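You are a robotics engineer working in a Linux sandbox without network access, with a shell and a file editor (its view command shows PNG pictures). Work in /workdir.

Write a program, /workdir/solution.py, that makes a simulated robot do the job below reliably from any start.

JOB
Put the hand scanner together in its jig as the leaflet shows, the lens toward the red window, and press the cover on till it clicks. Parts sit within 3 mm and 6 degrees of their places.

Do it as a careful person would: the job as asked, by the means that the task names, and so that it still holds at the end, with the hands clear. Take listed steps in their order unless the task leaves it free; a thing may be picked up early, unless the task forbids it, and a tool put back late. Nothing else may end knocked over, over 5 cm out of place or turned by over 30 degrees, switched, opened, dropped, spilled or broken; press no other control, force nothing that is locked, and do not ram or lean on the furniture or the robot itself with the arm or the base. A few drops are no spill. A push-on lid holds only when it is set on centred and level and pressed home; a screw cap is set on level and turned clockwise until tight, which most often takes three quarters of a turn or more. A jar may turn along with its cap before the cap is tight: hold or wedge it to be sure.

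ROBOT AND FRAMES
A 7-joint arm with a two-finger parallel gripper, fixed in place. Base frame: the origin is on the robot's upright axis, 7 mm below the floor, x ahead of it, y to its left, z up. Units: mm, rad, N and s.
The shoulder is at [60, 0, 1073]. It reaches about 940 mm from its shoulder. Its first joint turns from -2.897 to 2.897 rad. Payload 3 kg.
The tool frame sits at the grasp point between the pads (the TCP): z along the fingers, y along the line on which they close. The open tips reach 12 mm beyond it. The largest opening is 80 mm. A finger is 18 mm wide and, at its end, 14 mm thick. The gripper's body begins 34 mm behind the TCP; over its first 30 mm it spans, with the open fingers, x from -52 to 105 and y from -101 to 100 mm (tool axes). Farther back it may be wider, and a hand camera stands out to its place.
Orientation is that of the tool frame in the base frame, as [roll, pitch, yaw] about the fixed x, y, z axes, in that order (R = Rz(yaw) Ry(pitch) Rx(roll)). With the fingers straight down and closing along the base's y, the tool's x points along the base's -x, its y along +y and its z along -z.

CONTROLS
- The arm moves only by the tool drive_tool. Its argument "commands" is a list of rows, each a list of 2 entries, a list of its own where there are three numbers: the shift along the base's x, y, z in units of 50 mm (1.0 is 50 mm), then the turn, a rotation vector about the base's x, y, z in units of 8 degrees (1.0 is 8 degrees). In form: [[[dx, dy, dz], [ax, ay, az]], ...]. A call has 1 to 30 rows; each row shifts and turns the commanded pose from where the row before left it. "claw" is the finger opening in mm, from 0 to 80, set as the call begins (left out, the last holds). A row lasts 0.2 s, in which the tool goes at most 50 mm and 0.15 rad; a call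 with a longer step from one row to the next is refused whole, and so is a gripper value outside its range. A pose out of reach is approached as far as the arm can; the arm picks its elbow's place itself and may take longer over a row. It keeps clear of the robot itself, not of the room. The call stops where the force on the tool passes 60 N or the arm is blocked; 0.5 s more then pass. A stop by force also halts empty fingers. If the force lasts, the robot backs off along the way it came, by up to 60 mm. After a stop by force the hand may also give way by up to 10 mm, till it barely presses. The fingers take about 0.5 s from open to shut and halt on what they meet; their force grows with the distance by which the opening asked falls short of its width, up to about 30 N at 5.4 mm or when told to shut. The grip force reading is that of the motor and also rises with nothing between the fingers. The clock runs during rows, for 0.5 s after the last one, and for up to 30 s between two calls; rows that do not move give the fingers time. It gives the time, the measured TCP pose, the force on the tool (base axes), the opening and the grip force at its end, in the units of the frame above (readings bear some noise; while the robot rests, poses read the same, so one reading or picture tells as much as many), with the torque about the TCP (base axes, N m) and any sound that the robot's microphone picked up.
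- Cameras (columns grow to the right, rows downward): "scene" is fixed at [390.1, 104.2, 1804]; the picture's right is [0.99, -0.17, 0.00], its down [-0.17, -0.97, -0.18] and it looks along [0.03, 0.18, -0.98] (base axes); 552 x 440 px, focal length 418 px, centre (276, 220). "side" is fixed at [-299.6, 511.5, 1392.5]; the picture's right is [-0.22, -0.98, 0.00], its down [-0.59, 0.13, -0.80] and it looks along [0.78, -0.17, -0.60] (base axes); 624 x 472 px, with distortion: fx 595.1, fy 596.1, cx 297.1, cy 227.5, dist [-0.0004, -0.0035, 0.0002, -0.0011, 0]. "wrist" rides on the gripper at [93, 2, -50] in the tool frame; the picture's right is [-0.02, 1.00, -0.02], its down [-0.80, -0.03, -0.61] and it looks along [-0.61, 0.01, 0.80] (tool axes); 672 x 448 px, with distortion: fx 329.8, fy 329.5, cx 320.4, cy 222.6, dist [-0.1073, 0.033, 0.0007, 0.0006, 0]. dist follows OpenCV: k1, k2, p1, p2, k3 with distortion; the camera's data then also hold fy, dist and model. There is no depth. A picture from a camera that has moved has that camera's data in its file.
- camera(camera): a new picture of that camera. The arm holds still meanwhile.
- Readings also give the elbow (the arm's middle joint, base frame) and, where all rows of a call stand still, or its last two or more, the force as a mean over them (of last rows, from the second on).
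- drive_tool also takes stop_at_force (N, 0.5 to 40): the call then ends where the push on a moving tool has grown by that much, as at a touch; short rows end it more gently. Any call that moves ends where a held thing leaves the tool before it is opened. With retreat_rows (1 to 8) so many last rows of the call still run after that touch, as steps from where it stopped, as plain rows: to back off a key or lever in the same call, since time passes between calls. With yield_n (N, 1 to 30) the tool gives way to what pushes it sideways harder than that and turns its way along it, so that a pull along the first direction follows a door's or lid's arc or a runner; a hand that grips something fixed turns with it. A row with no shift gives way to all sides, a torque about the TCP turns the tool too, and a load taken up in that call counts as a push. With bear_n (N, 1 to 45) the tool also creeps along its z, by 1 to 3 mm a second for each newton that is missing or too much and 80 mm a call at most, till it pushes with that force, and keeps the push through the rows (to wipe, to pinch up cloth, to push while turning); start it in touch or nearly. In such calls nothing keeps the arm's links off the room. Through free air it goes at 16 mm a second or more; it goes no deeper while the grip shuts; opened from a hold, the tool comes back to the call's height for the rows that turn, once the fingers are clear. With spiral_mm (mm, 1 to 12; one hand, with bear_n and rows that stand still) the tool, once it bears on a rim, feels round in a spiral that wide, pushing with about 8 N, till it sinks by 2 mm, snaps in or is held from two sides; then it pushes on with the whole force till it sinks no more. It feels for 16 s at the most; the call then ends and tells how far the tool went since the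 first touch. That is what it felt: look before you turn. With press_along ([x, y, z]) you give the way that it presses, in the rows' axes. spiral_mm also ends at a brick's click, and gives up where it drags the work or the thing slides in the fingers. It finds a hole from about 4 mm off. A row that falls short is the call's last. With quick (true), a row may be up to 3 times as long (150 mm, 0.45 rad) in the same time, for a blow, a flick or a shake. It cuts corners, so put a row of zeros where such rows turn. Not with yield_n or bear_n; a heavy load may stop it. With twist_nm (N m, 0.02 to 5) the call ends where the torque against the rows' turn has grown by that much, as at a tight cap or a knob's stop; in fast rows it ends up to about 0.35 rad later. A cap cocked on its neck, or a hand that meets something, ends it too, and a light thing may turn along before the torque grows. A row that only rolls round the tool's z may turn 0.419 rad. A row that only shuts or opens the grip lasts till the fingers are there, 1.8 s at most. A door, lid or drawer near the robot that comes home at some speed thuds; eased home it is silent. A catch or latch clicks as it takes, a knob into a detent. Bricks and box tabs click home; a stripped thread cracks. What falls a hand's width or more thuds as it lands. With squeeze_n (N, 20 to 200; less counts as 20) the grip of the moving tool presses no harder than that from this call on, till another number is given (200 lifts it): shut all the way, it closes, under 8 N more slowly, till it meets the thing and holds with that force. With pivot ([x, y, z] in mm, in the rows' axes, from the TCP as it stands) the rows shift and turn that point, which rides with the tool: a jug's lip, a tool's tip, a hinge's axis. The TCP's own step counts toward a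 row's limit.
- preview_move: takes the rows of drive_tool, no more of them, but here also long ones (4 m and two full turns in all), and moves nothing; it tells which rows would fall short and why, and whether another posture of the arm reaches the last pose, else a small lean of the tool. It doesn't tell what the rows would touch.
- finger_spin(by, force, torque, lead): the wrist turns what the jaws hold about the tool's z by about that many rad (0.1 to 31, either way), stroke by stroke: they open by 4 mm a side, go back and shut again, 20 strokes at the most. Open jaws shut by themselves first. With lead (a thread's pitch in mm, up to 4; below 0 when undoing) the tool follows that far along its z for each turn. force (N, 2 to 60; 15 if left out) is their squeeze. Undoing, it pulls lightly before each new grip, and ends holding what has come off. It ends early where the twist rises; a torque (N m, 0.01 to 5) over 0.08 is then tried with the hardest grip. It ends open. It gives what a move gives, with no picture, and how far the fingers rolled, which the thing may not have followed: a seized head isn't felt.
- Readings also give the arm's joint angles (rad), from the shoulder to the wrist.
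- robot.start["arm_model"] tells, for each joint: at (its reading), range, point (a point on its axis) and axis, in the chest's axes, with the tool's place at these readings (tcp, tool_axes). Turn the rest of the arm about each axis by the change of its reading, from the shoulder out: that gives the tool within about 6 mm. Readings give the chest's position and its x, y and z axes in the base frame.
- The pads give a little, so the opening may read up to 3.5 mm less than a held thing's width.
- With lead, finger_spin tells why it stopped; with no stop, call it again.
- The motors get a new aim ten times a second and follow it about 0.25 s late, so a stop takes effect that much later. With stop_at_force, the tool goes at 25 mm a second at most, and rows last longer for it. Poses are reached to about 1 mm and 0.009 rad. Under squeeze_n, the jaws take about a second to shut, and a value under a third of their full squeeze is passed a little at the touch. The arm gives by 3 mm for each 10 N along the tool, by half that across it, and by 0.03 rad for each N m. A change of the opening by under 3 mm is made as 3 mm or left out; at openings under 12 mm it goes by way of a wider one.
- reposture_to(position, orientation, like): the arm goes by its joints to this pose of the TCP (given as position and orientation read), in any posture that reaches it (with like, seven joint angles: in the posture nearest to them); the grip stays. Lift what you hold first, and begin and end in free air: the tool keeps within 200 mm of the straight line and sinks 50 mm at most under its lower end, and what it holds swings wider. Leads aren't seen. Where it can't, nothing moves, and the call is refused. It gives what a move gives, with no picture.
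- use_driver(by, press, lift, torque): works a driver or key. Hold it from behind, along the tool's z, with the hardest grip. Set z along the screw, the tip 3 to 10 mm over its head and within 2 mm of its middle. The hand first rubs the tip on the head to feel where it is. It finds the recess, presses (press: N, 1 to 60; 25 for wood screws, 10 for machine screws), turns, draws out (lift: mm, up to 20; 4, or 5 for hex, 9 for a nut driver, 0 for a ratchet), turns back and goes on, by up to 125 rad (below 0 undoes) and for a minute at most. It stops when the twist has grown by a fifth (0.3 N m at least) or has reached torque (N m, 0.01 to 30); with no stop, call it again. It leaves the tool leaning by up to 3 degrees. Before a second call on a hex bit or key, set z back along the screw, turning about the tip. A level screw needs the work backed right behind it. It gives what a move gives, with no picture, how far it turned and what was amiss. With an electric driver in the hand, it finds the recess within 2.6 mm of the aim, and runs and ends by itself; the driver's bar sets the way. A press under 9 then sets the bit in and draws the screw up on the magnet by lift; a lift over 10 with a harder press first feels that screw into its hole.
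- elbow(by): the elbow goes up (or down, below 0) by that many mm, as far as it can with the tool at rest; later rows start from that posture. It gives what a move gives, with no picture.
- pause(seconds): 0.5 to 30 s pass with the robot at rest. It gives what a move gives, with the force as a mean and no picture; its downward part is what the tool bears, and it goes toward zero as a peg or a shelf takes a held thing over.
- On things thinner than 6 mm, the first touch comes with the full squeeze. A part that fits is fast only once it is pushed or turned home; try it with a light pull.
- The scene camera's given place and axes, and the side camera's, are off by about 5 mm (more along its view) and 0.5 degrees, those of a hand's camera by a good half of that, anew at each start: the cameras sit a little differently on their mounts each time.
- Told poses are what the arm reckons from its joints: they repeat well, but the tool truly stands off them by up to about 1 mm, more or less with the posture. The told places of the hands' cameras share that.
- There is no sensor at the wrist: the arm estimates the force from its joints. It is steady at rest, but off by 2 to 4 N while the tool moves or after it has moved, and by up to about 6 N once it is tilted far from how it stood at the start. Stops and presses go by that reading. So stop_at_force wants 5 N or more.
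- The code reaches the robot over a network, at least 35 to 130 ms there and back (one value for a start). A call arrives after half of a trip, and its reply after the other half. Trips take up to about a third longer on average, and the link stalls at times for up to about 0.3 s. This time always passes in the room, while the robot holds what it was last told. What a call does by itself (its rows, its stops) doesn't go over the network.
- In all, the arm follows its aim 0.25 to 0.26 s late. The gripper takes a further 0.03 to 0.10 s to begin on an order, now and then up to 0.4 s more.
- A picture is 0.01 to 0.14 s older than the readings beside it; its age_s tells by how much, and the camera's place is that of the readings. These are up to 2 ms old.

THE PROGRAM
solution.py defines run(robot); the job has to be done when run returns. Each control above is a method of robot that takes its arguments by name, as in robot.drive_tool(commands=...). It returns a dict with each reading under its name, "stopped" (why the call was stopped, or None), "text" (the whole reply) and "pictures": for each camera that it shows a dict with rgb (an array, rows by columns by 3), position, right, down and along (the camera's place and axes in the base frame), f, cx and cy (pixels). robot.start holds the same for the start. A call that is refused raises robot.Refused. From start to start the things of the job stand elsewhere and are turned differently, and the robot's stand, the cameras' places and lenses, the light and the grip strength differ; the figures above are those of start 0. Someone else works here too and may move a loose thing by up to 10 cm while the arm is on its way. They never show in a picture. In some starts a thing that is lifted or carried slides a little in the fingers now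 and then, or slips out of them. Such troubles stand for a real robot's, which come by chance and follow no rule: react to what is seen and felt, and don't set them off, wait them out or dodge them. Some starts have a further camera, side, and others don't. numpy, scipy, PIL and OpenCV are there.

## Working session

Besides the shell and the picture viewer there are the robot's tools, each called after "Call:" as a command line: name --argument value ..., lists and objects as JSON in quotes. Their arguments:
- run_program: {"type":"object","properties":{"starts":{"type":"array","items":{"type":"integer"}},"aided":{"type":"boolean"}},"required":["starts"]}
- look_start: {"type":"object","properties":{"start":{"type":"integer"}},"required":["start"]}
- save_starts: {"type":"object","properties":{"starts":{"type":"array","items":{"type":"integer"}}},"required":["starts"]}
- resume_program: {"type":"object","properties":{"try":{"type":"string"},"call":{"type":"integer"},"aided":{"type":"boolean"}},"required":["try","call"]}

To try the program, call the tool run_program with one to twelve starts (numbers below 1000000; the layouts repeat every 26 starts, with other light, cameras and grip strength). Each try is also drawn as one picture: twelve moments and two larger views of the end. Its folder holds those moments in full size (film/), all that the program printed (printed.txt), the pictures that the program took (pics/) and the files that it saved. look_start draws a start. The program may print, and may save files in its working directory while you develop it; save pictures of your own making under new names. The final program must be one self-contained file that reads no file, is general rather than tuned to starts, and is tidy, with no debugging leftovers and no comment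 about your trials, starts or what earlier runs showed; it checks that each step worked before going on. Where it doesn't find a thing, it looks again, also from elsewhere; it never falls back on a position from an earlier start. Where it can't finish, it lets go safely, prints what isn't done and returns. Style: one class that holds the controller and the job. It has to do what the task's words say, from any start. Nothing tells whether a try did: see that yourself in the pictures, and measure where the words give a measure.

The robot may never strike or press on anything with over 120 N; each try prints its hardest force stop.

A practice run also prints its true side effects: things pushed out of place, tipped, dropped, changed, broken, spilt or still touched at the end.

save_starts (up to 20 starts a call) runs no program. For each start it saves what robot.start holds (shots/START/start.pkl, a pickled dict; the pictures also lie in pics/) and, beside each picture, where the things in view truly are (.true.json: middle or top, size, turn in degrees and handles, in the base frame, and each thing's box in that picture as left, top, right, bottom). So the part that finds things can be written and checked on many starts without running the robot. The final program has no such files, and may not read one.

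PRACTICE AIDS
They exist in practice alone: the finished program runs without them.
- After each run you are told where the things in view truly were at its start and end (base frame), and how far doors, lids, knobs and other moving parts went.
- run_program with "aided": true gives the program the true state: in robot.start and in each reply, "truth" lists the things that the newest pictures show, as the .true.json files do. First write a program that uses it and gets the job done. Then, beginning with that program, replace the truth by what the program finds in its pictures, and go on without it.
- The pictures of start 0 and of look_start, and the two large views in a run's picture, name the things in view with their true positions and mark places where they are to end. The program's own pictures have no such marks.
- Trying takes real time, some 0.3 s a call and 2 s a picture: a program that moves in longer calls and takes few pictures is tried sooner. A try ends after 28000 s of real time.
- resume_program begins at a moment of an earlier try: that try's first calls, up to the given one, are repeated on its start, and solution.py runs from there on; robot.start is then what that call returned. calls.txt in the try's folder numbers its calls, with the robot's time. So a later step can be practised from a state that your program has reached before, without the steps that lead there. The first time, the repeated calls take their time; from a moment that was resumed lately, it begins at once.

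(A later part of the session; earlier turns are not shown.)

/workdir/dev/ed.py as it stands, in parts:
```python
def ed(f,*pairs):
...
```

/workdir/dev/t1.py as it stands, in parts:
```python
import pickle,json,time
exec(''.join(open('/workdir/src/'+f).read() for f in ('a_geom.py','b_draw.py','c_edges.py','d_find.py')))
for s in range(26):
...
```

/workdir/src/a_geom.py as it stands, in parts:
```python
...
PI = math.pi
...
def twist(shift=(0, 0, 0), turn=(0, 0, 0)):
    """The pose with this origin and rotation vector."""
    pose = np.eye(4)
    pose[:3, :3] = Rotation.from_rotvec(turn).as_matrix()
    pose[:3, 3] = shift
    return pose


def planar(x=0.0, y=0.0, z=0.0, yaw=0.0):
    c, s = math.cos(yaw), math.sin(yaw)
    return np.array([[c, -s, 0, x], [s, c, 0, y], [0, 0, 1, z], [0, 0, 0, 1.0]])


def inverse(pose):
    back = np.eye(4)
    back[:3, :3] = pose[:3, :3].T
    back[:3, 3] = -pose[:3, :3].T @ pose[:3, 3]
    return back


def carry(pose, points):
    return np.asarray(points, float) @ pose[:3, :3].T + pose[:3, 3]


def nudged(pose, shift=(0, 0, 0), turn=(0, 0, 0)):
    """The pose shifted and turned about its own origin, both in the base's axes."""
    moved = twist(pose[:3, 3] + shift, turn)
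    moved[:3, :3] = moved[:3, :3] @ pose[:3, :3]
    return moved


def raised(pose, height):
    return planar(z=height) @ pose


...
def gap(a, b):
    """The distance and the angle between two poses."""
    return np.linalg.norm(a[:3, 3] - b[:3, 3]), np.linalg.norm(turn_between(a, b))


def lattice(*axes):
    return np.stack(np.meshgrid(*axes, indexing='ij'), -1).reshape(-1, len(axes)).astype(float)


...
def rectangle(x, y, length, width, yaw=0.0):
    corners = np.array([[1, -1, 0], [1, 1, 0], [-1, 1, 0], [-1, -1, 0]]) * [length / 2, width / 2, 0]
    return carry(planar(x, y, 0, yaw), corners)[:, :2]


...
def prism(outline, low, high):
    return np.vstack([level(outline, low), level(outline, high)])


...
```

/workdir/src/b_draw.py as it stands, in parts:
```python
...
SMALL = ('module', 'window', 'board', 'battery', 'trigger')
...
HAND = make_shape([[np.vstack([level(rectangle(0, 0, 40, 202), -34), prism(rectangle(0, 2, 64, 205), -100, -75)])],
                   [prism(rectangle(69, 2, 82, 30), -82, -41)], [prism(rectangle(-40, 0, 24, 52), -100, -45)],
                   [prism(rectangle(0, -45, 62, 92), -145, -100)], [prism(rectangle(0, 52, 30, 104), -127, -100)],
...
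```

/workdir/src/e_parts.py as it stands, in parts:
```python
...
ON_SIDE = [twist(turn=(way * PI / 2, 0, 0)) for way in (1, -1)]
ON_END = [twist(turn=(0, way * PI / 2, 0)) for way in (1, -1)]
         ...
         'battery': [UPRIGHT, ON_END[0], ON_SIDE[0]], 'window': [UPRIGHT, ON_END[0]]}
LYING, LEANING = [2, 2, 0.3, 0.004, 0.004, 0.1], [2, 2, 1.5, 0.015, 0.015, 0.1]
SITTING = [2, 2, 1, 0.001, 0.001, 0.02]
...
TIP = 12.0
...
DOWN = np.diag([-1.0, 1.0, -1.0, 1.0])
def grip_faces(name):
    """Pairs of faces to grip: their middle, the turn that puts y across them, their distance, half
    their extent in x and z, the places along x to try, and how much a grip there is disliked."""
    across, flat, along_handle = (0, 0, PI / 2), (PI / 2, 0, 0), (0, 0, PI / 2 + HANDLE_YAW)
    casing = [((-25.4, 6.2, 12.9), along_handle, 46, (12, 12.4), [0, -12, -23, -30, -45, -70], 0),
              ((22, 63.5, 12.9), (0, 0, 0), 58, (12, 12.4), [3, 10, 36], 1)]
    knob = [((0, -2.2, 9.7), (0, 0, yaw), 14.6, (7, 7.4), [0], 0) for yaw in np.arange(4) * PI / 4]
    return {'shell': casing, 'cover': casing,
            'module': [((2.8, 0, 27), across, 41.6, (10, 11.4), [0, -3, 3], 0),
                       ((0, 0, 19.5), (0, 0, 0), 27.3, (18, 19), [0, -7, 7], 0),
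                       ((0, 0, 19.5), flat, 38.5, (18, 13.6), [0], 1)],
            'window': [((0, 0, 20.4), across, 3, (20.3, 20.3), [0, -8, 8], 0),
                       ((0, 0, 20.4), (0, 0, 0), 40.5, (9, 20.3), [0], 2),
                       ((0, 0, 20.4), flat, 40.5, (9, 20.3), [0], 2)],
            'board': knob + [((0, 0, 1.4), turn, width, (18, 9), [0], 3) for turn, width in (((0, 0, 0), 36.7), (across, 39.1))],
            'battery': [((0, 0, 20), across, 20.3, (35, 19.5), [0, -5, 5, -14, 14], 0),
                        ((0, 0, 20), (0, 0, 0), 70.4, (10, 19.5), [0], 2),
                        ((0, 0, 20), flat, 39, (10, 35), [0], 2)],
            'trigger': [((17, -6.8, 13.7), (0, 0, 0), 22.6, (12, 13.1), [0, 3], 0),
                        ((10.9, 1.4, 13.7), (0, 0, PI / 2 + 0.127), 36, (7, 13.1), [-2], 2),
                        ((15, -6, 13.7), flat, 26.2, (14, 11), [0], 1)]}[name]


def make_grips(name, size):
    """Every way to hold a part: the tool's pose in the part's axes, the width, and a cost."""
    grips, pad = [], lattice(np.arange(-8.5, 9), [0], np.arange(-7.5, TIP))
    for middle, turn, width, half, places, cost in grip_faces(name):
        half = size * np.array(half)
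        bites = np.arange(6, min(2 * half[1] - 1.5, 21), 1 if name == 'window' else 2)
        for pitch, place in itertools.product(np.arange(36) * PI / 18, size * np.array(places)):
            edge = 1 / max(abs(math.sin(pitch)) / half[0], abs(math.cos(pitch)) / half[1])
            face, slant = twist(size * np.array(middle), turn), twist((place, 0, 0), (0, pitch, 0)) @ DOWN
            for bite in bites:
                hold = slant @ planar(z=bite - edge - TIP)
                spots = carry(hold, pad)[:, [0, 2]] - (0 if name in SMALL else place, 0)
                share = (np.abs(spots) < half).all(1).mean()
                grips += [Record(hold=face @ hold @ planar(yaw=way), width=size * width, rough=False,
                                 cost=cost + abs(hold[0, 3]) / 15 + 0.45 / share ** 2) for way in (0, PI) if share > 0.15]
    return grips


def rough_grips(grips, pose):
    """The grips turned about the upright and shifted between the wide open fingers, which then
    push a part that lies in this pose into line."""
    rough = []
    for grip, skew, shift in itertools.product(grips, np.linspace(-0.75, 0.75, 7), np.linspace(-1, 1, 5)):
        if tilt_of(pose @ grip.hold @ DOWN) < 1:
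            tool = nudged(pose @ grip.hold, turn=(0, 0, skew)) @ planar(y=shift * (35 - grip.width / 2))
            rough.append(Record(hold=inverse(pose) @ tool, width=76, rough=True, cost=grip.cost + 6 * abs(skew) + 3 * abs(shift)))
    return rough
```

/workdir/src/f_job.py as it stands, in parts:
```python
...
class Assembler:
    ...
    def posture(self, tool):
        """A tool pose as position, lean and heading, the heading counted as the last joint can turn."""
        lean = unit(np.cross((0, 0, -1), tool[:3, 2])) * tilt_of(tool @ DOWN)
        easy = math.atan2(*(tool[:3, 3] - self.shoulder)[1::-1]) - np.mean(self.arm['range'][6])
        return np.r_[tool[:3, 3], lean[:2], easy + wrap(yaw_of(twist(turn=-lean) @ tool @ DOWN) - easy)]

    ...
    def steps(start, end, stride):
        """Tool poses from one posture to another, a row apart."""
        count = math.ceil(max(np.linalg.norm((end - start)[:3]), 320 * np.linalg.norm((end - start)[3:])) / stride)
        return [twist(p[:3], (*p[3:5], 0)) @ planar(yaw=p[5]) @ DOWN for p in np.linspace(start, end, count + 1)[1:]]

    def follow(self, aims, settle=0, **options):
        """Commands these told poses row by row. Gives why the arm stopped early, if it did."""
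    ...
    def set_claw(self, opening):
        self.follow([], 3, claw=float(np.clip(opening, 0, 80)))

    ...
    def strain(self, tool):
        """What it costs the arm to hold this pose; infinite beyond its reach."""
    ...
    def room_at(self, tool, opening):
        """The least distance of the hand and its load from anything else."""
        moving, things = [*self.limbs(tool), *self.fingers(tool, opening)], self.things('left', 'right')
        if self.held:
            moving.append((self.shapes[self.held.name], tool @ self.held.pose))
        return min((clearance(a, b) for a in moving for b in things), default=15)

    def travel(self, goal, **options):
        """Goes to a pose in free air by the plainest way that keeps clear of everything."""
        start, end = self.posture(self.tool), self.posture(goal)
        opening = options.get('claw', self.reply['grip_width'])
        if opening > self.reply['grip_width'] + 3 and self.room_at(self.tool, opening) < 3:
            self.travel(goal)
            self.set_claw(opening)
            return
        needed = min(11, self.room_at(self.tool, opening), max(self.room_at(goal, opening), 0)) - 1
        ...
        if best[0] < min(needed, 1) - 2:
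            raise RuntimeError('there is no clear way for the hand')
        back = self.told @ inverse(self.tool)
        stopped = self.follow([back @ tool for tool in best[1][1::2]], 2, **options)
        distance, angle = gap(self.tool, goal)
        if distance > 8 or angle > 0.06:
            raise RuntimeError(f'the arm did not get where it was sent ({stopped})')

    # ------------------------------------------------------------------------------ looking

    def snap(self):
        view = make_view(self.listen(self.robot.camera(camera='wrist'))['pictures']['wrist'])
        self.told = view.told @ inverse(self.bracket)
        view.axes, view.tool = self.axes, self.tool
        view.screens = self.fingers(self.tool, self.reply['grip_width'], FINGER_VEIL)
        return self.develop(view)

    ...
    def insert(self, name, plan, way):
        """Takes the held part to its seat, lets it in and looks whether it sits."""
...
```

View /workdir/v/a.png

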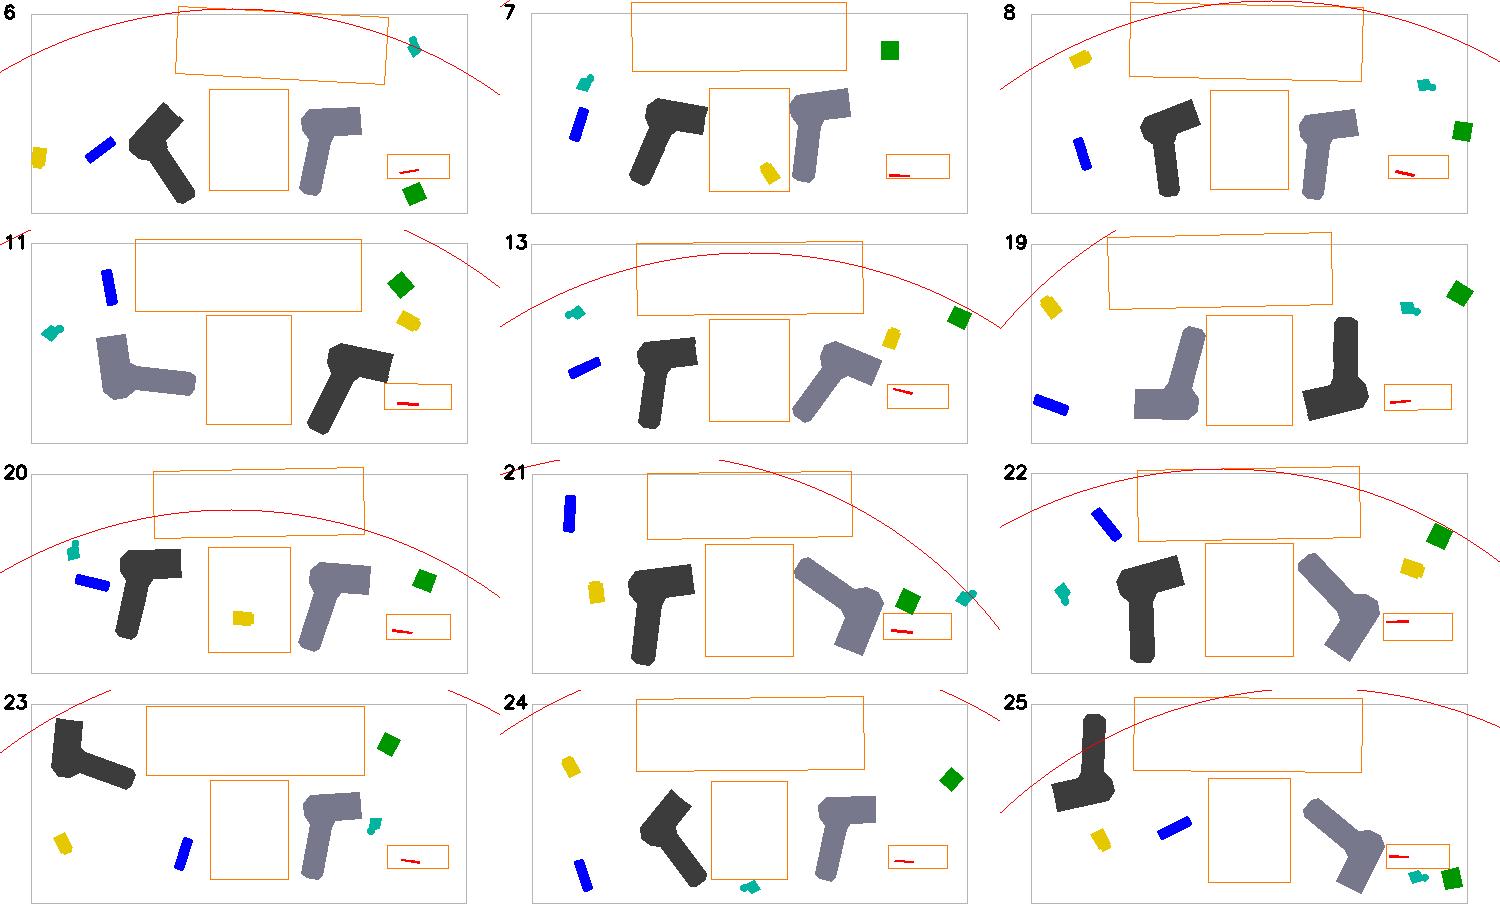

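```bash
cd /workdir
python3 - <<'E'
import sys; sys.path.insert(0,'dev')
from ed import ed
ed('b_draw.py', "[prism(rectangle(69, 2, 82, 30), -82, -41)]", "[prism([(28, -86), (92, -82), (108, -56), (86, -40), (28, -68)], -13, 17)[:, [0, 2, 1]]],\n                  ".rstrip(' ').rstrip('\n').rstrip(','))
ed('e_parts.py',
"((0, 0, 20.4), (0, 0, 0), 40.5, (9, 20.3), [0], 2),", "((0, 0, 20.4), (0, 0, 0), 40.5, (1.5, 20.3), [0], 2),",
"((0, 0, 20.4), flat, 40.5, (9, 20.3), [0], 2)],", "((0, 0, 20.4), flat, 40.5, (1.5, 20.3), [0], 2)],",
"turn, width, (18, 9), [0], 3)", "turn, width, (18, 0.9), [0], 3)",
("def make_grips","def rough_grips"), '''def make_grips(name, size):
    """Every way to hold a part: the tool's pose in the part's axes, the width, and a cost."""
    grips, pad = [], lattice(np.arange(-8.5, 9), [0], np.arange(-7.5, TIP))
    for middle, turn, width, half, places, cost in grip_faces(name):
        half, holds = size * np.array(half), []
        for pitch, place in itertools.product(np.arange(36) * PI / 18, size * np.array(places)):
            edge = 1 / max(abs(math.sin(pitch)) / half[0], abs(math.cos(pitch)) / half[1])
            slant = twist((place, 0, 0), (0, pitch, 0)) @ DOWN
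            for bite in range(6, 21, 1 if width < 5 else 2):
                hold = slant @ planar(z=bite - edge - TIP)
                spots = carry(hold, pad)[:, [0, 2]] - (0 if name in SMALL else place, 0)
                share = (np.abs(spots) < np.maximum(half, 5)).all(1).mean()
                if share > 0.15:
                    holds.append((hold, abs(hold[0, 3]) / 15 + 0.45 / share ** 2, False))
            if name == 'window' and width > 5 and abs(slant[0, 2]) > 0.5:
                corner = carry(slant, (9 * np.sign(round(slant[0, 0] * slant[0, 2], 3)), 0, TIP))
                holds += [(nudged(slant, (depth * np.sign(slant[0, 2]), 0, along) - corner), 6 - depth / 2, True)
                          for depth, along in itertools.product((-1, 0), (-11, 0, 11))]
        grips += [Record(hold=twist(size * np.array(middle), turn) @ hold @ planar(yaw=way), width=size * width,
                         cost=cost + extra, shallow=shallow, rough=False) for hold, extra, shallow in holds for way in (0, PI)]
    return grips


''',
"            rough.append(Record(hold=inverse(pose) @ tool, width=76, rough=True, cost=grip.cost + 6 * abs(skew) + 3 * abs(shift)))",
"            rough.append(Record(hold=inverse(pose) @ tool, width=76, cost=grip.cost + 6 * abs(skew) + 3 * abs(shift),\n                                shallow=grip.shallow, rough=True))",
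"LYING, LEANING = ", '''# The ways to set a part down on its way to standing upright; the board tips over from them by itself.
HALF_WAY = {**dict.fromkeys(('shell', 'cover', 'trigger'), ON_SIDE), 'window': ON_END,
            **dict.fromkeys(('module', 'battery'), ON_SIDE + ON_END),
            'board': [twist(turn=tilt * axis) for tilt in (0.9, -0.9, 2.2, -2.2) for axis in np.eye(3)[:2]]}
LYING, LEANING = ''')
ed('f_job.py',
("    def travel(self","    # ------------------------------------------------------------------------------ looking"), '''    def route(self, corners, opening, room):
        """Tool poses along the lines between some postures, each lifted as little as leaves so much
        room. None if there is no such way."""
        def fits(tool):
            return self.strain(tool) < math.inf and self.room_at(tool, opening) >= room

        line, heights = [tool for a, b in zip(corners, corners[1:]) for tool in self.steps(a, b, 10)], []
        for tool in line:
            heights.append(next((tool[2, 3] + lift for lift in range(0, 200, 6) if fits(raised(tool, lift))), None))
            if heights[-1] is None:
                return None
        way = [corners[0], *map(self.posture, line)]
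        apart = np.abs(np.arange(len(way))[:, None] - np.arange(len(way)))
        lifts = (np.r_[corners[0][2], heights] - 10 * np.maximum(apart - 2, 0)).max(1) - np.array(way)[:, 2]
        way = [way[0], *(way + np.outer(lifts, np.eye(6)[2])), way[-1]]
        route = [tool for a, b in zip(way, way[1:]) for tool in self.steps(a, b, 15)]
        return route if all(self.room_at(tool, opening) >= room - 2 for tool in route) else None

    def travel(self, goal, **options):
        """Goes to a pose by the plainest and lowest way that keeps clear of everything."""
        start, end = self.posture(self.tool), self.posture(goal)
        opening = options.get('claw', self.reply['grip_width'])
        if opening > self.reply['grip_width'] + 3 and self.room_at(self.tool, opening) < 3:
            self.travel(goal)
            self.set_claw(opening)
            return
        room = min(11, self.room_at(self.tool, opening), max(self.room_at(goal, opening), 0)) - 1
        for lean, front in itertools.product((1, 0.4), (math.inf, -20, -90)):
            corners = [start, start.copy(), end.copy(), end]
            for corner in corners[1:3]:
                corner[2] = min(start[2], end[2]) if self.held else corner[2]
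                corner[:3] -= self.jig[:3, 1] * max(0, carry(inverse(self.jig), corner[:3])[1] - front)
                corner[3:5] *= lean
            route = self.route(corners, opening, room)
            if route is not None:
                break
        else:
            raise RuntimeError('there is no clear way for the hand')
        back = self.told @ inverse(self.tool)
        stopped = self.follow([back @ tool for tool in route[::-2 if self.held else -3][::-1]], 2, **options)
        distance, angle = gap(self.tool, goal)
        if distance > 8 or angle > 0.06:
            raise RuntimeError(f'the arm did not get where it was sent ({stopped})')

''')
E
sed -n '/^HAND/,/^WRIST/p' src/b_draw.py; grep -v "still\|refit\|held" runs/019_start21/say.txt | sed -n '/^316/,$p' | cut -c1-100 | tail -22;  grep  "held shell" runs/019_start21/say.txt | cut -c1-90
```

```text
HANDLE_YAW = math.radians(-13.8)
PLATE_TOP = 8.0
LEAFLET_LEAN = math.radians(18)
POSTS = [(69.4, 43.8, 14.3, 0), (69.4, 81.5, 14.3, 0), (57.6, 92.75, 12.8, 90), (-25.8, 92.75, 16.1, 90),
         (-57.5, 61.6, 15.3, 180), (-66.8, -61.5, 18.3, 166.3), (-48.0, -91.0, 15.8, 256.3),
         (-20.1, -72.6, 17.5, -13.9)]
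SMALL = ('module', 'window', 'board', 'battery', 'trigger')
ORDER = ('shell', *SMALL, 'cover')


def jig_drawing():
    section = [(0, PLATE_TOP), (9.6, PLATE_TOP), (9.6, 23.7), (3.2, 23.7), (0, 18.8)]
    posts = [[carry(planar(x, y, 0, math.radians(facing)),
                    [(out, end * length / 2, z) for out, z in section for end in (-1, 1)])]
             for x, y, length, facing in POSTS]
    screws = [level(circle(x, y, 4.5, 12), PLATE_TOP + 0.3) for x, y in ((-74.7, 100.7), (71.6, -2.4), (71.4, -95.1))]
    return [[prism(rectangle(-0.4, 0.2, 169.3, 216.4), 0.8, PLATE_TOP)], *posts], screws


def shell_drawing():
    rim = np.insert(OUTLINE, [1, 1, 10], [(68.5, 47.3), (68.5, 79.7), (-5.45, -9.17)], 0)
    heights = np.full(len(rim), 25.8)
    heights[[1, 12]] = 13.1, 10.9
    body = walls(rim, 3.3, 1.0, heights, draft=1.1)
    body += [prism(inset(OUTLINE, 3.8)[piece], 1.0, 3.0)
             for piece in ([0, 1, 2, 3, 4, 11], [4, 5, 10, 11], [5, 6, 7, 8, 9, 10])]
    body += walls(rectangle(27.7, 63.5, 44.8, 36.1), 2.1, 3.0, 15.3)
    body += walls(rectangle(60.0, 63.5, 10.4, 47.8), 1.8, 3.0, 14.3)
    body += walls(rectangle(-38.0, -44.5, 27.5, 78.1, HANDLE_YAW), 1.7, 3.0, 15.3)
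    for x, y, radius, top, pin, tip in ((-32.5, 74.3, 4.4, 21.6, 1.4, 30.0), (-6.7, 74.3, 4.4, 21.6, 1.4, 30.0),
                                        (-18.4, 17.1, 5.4, 11.7, 2.0, 25.4)):
        body += [prism(circle(x, y, radius, 12), 3.0, top), prism(circle(x, y, pin, 8), top, tip)]
    body.append(prism(circle(-19.6, 50.6, 4.4, 12), 3.0, 21.6))
    tabs = [[prism(rectangle(x, y, length, 2.9, math.radians(facing)), 16.9, 32.2)]
            for x, y, length, facing in ((-17.5, 87.75, 17.4, 0), (47.2, 87.75, 13.4, 0), (47.2, 39.3, 13.4, 0),
                                         (-51.4, 62.5, 15.8, 90), (-60.0, -59.1, 18.5, 76.3),
                                         (-25.1, -67.7, 15.4, 76.0))]
    return [body, *tabs], []


def cover_drawing():
    body = [np.vstack([level(OUTLINE[piece], 1.0), level(inset(OUTLINE, 1.2)[piece], 24.8)])
            for piece in ([0, 1, 2, 3, 4, 11], [4, 5, 10, 11], [5, 6, 7, 8, 9, 10])]
    ribs = [carry(planar(-28.7, -7.0, 0, HANDLE_YAW), level(rectangle(0, -8.6 * i, 28.1, 3.6), 26.1))
            for i in range(9)]
    return [body], [level(rectangle(19.5, 65.0, 47.7, 13.2), 24.9), *ribs]


def module_drawing():
    lens = prism(circle(0, 25.1, 9.5), 17.95, 23.6)[:, [2, 0, 1]]
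    arrow = [(-11.4, -2.5), (1.5, -2.5), (1.5, -8.2), (12.5, 0), (1.5, 8.2), (1.5, 2.5), (-11.4, 2.5)]
    return ([[prism(rectangle(0, 0, 35.9, 27.3), 0.6, 38.4)], [lens]],
            [level(rectangle(0, 0, 29.9, 21.3), 39.2), level(arrow, 39.2)])


def board_drawing():
    chips = [(0, 12.9, 11.2, 6.9), (-13.4, -9.6, 7.9, 11.1), (13.0, -1.7, 4.7, 9.8), (14.1, -12.9, 6.7, 6.7)]
    return ([[prism(rectangle(0, 0, 39.1, 36.7), 0.5, 2.2)], [prism(circle(0, -2.2, 7.3), 2.2, 17.1)]],
            [level(circle(x, 11.8, 2.7, 10), 2.2) for x in (-12.9, 12.9)]
            + [level(rectangle(*chip), 3.3) for chip in chips] + [level(circle(0, -2.2, 1.4, 8), 17.2)])


def trigger_drawing():
    blade = [(0.9, 4.4), (28.6, 4.4), (31.4, -18.2), (8.5, -18.2)]
    return [[prism(circle(0, 0, 7.0), 0.6, 26.8), prism(blade, 0.6, 26.8)]], [level(circle(0, 0, 2.5, 10), 26.8)]


def tray_drawing():
    return [[prism(rectangle(0, 0, 132, 51), 0.5, 4.2)], walls(rectangle(-38.5, 0, 50, 11.5), 2.2, 4.2, 14.5),
            [prism(rectangle(40, -4.5, 29, 19), 4.2, 13)]], []


def make_shapes(size):
    drawings = {'jig': jig_drawing(), 'tray': tray_drawing(), 'shell': shell_drawing(), 'cover': cover_drawing(),
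                'module': module_drawing(), 'board': board_drawing(), 'trigger': trigger_drawing(),
                'battery': ([[rounded_box((20.3, 70.4, 39.0), 3.4) + [0, 0, 0.5]]], []),
                'window': ([[prism(rectangle(0, 0, 3.0, 40.5), 0.2, 40.7)]], [])}
    spacings = {**dict.fromkeys(SMALL, 1.5), 'window': 0.8}
    shapes = {name: make_shape([[size * block for block in body] for body in bodies],
                               [size * line for line in prints], spacings.get(name, 2.2))
              for name, (bodies, prints) in drawings.items()}
    for name, shape in shapes.items():
        shape.name, shape.painted = name, shape.blocks
    shapes['module'].painted = [size * drawings['module'][1][0]]
    shapes['board'].painted = shapes['board'].blocks[:1]
    return shapes


def box(low, high, spacing=40):
    return make_shape([[lattice(*zip(low, high))]], spacing=spacing)


def leaflet_shape(width):
    section = width * np.array([(0, 0), (0.32, 0), (0.7 * math.tan(LEAFLET_LEAN), 0.7)])
    return make_shape([[prism(section, -width / 2, width / 2)[:, [2, 0, 1]]]], spacing=6)


# The robot's hand in the tool's axes; a finger has its pad at y = 0.
FINGER_VEIL = make_shape([[prism(rectangle(0, 7, 23, 19), -11, 14),
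                           np.vstack([level(rectangle(0, 9, 24, 18), -10), level(rectangle(0, 17, 30, 30), -45)])]])
FINGER = make_shape([[prism(rectangle(0, 7, 18, 14), -8, 12.5)],
                     [np.vstack([level(rectangle(0, 9, 20, 15), -8), level(rectangle(0, 15, 22, 27), -36)])]], spacing=2.5)
HAND = make_shape([[np.vstack([level(rectangle(0, 0, 40, 202), -34), prism(rectangle(0, 2, 64, 205), -100, -75)])],
                   [prism([(28, -86), (92, -82), (108, -56), (86, -40), (28, -68)], -13, 17)[:, [0, 2, 1]]], [prism(rectangle(-40, 0, 24, 52), -100, -45)],
                   [prism(rectangle(0, -45, 62, 92), -145, -100)], [prism(rectangle(0, 52, 30, 104), -127, -100)],
                   [prism(circle(0, 0, 47, 12), -155, -100)], [prism(circle(0, 0, 56, 12), -295, -155)]], spacing=10)
WRIST = make_shape([[np.vstack([prism(circle(0, 0, 56, 12), -100, 50), level(circle(0, 0, 36, 12), -130)])[:, [0, 2, 1]]]], spacing=15)
316 TROUBLE the trigger slipped out of the fingers
323 found trigger 0.91 [true [0.2 -1.1 -0.0] 87.6 180]
323 aside trigger 0.45 [-182.8 -58.0 27.1] 76 0.13
331 grip 23.00 76 40.90 [-2.5 1.9 -0.6]
338 aimed [-0.4 -0.4 -2.1] [0.0 -0.1 0.2]
339 lowered [0.2 -0.6 0.3] True [-0.3 2.1 -0.7]
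348 found trigger 0.91 [true [0.7 -0.4 -0.1] -121.8 180]
348 aside trigger 0.45 [-171.1 -65.7 27.3] 76 0.46
356 grip 23.00 76 41.20 [-1.5 1.4 -1.0]
363 aimed [-0.3 -0.1 -2.2] [0.1 0.1 0.1]
364 lowered [-0.2 0.0 -0.2] True [-1.8 1.2 2.0]
372 found trigger 0.91 [true [0.6 -1.0 0.1] 58.6 180]
372 aside trigger 16.64 [-178.6 -65.6 7.4] 22.40 29.94
381 grip 22.30 22.40 40.50 [-0.5 0.7 -1.5]
388 aimed [2.9 -0.1 0.0] [-0.1 -0.3 -0.0]
389 lowered [1.6 -0.1 -0.4] True [-1.4 2.3 0.3]
391 PLAN trigger 16.05 22.40 40.40 0 [30.7 -6.7 26.6] 40.00 166.17
399 TROUBLE the trigger is not where it was
406 found trigger 0.51 [true [0.4 -1.3 1.9] 0.5 90]
410 found trigger 0.67 [true [193.7 -9.4 8.6] -136.3 90]
410 TROUBLE there is no way to take the trigger as it lies
411 cpu 126.86
36 held shell 0.53 0.95 [-0.3 -0.5 0.3] [-0.2 0.1 -0.0]
38 held shell 0.35 0.96 [0.5 0.2 1.7] [-0.5 1.7 -0.0]
61 held shell 0.39 0.94 [0.6 -0.2 0.9] [-0.1 1.8 0.2]
84 held shell 0.51 0.95 [0.0 0.9 0.4] [-0.1 0.2 -0.0]
86 held shell 0.53 0.96 [-0.1 0.0 -0.0] [-0.1 -0.2 -0.0]
88 held shell 0.54 0.96 [0.0 0.0 0.1] [-0.2 -0.0 -0.0]
93 held shell 0.54 None [-0.0 -0.0 -0.1] [0.2 0.0 -0.0]
```

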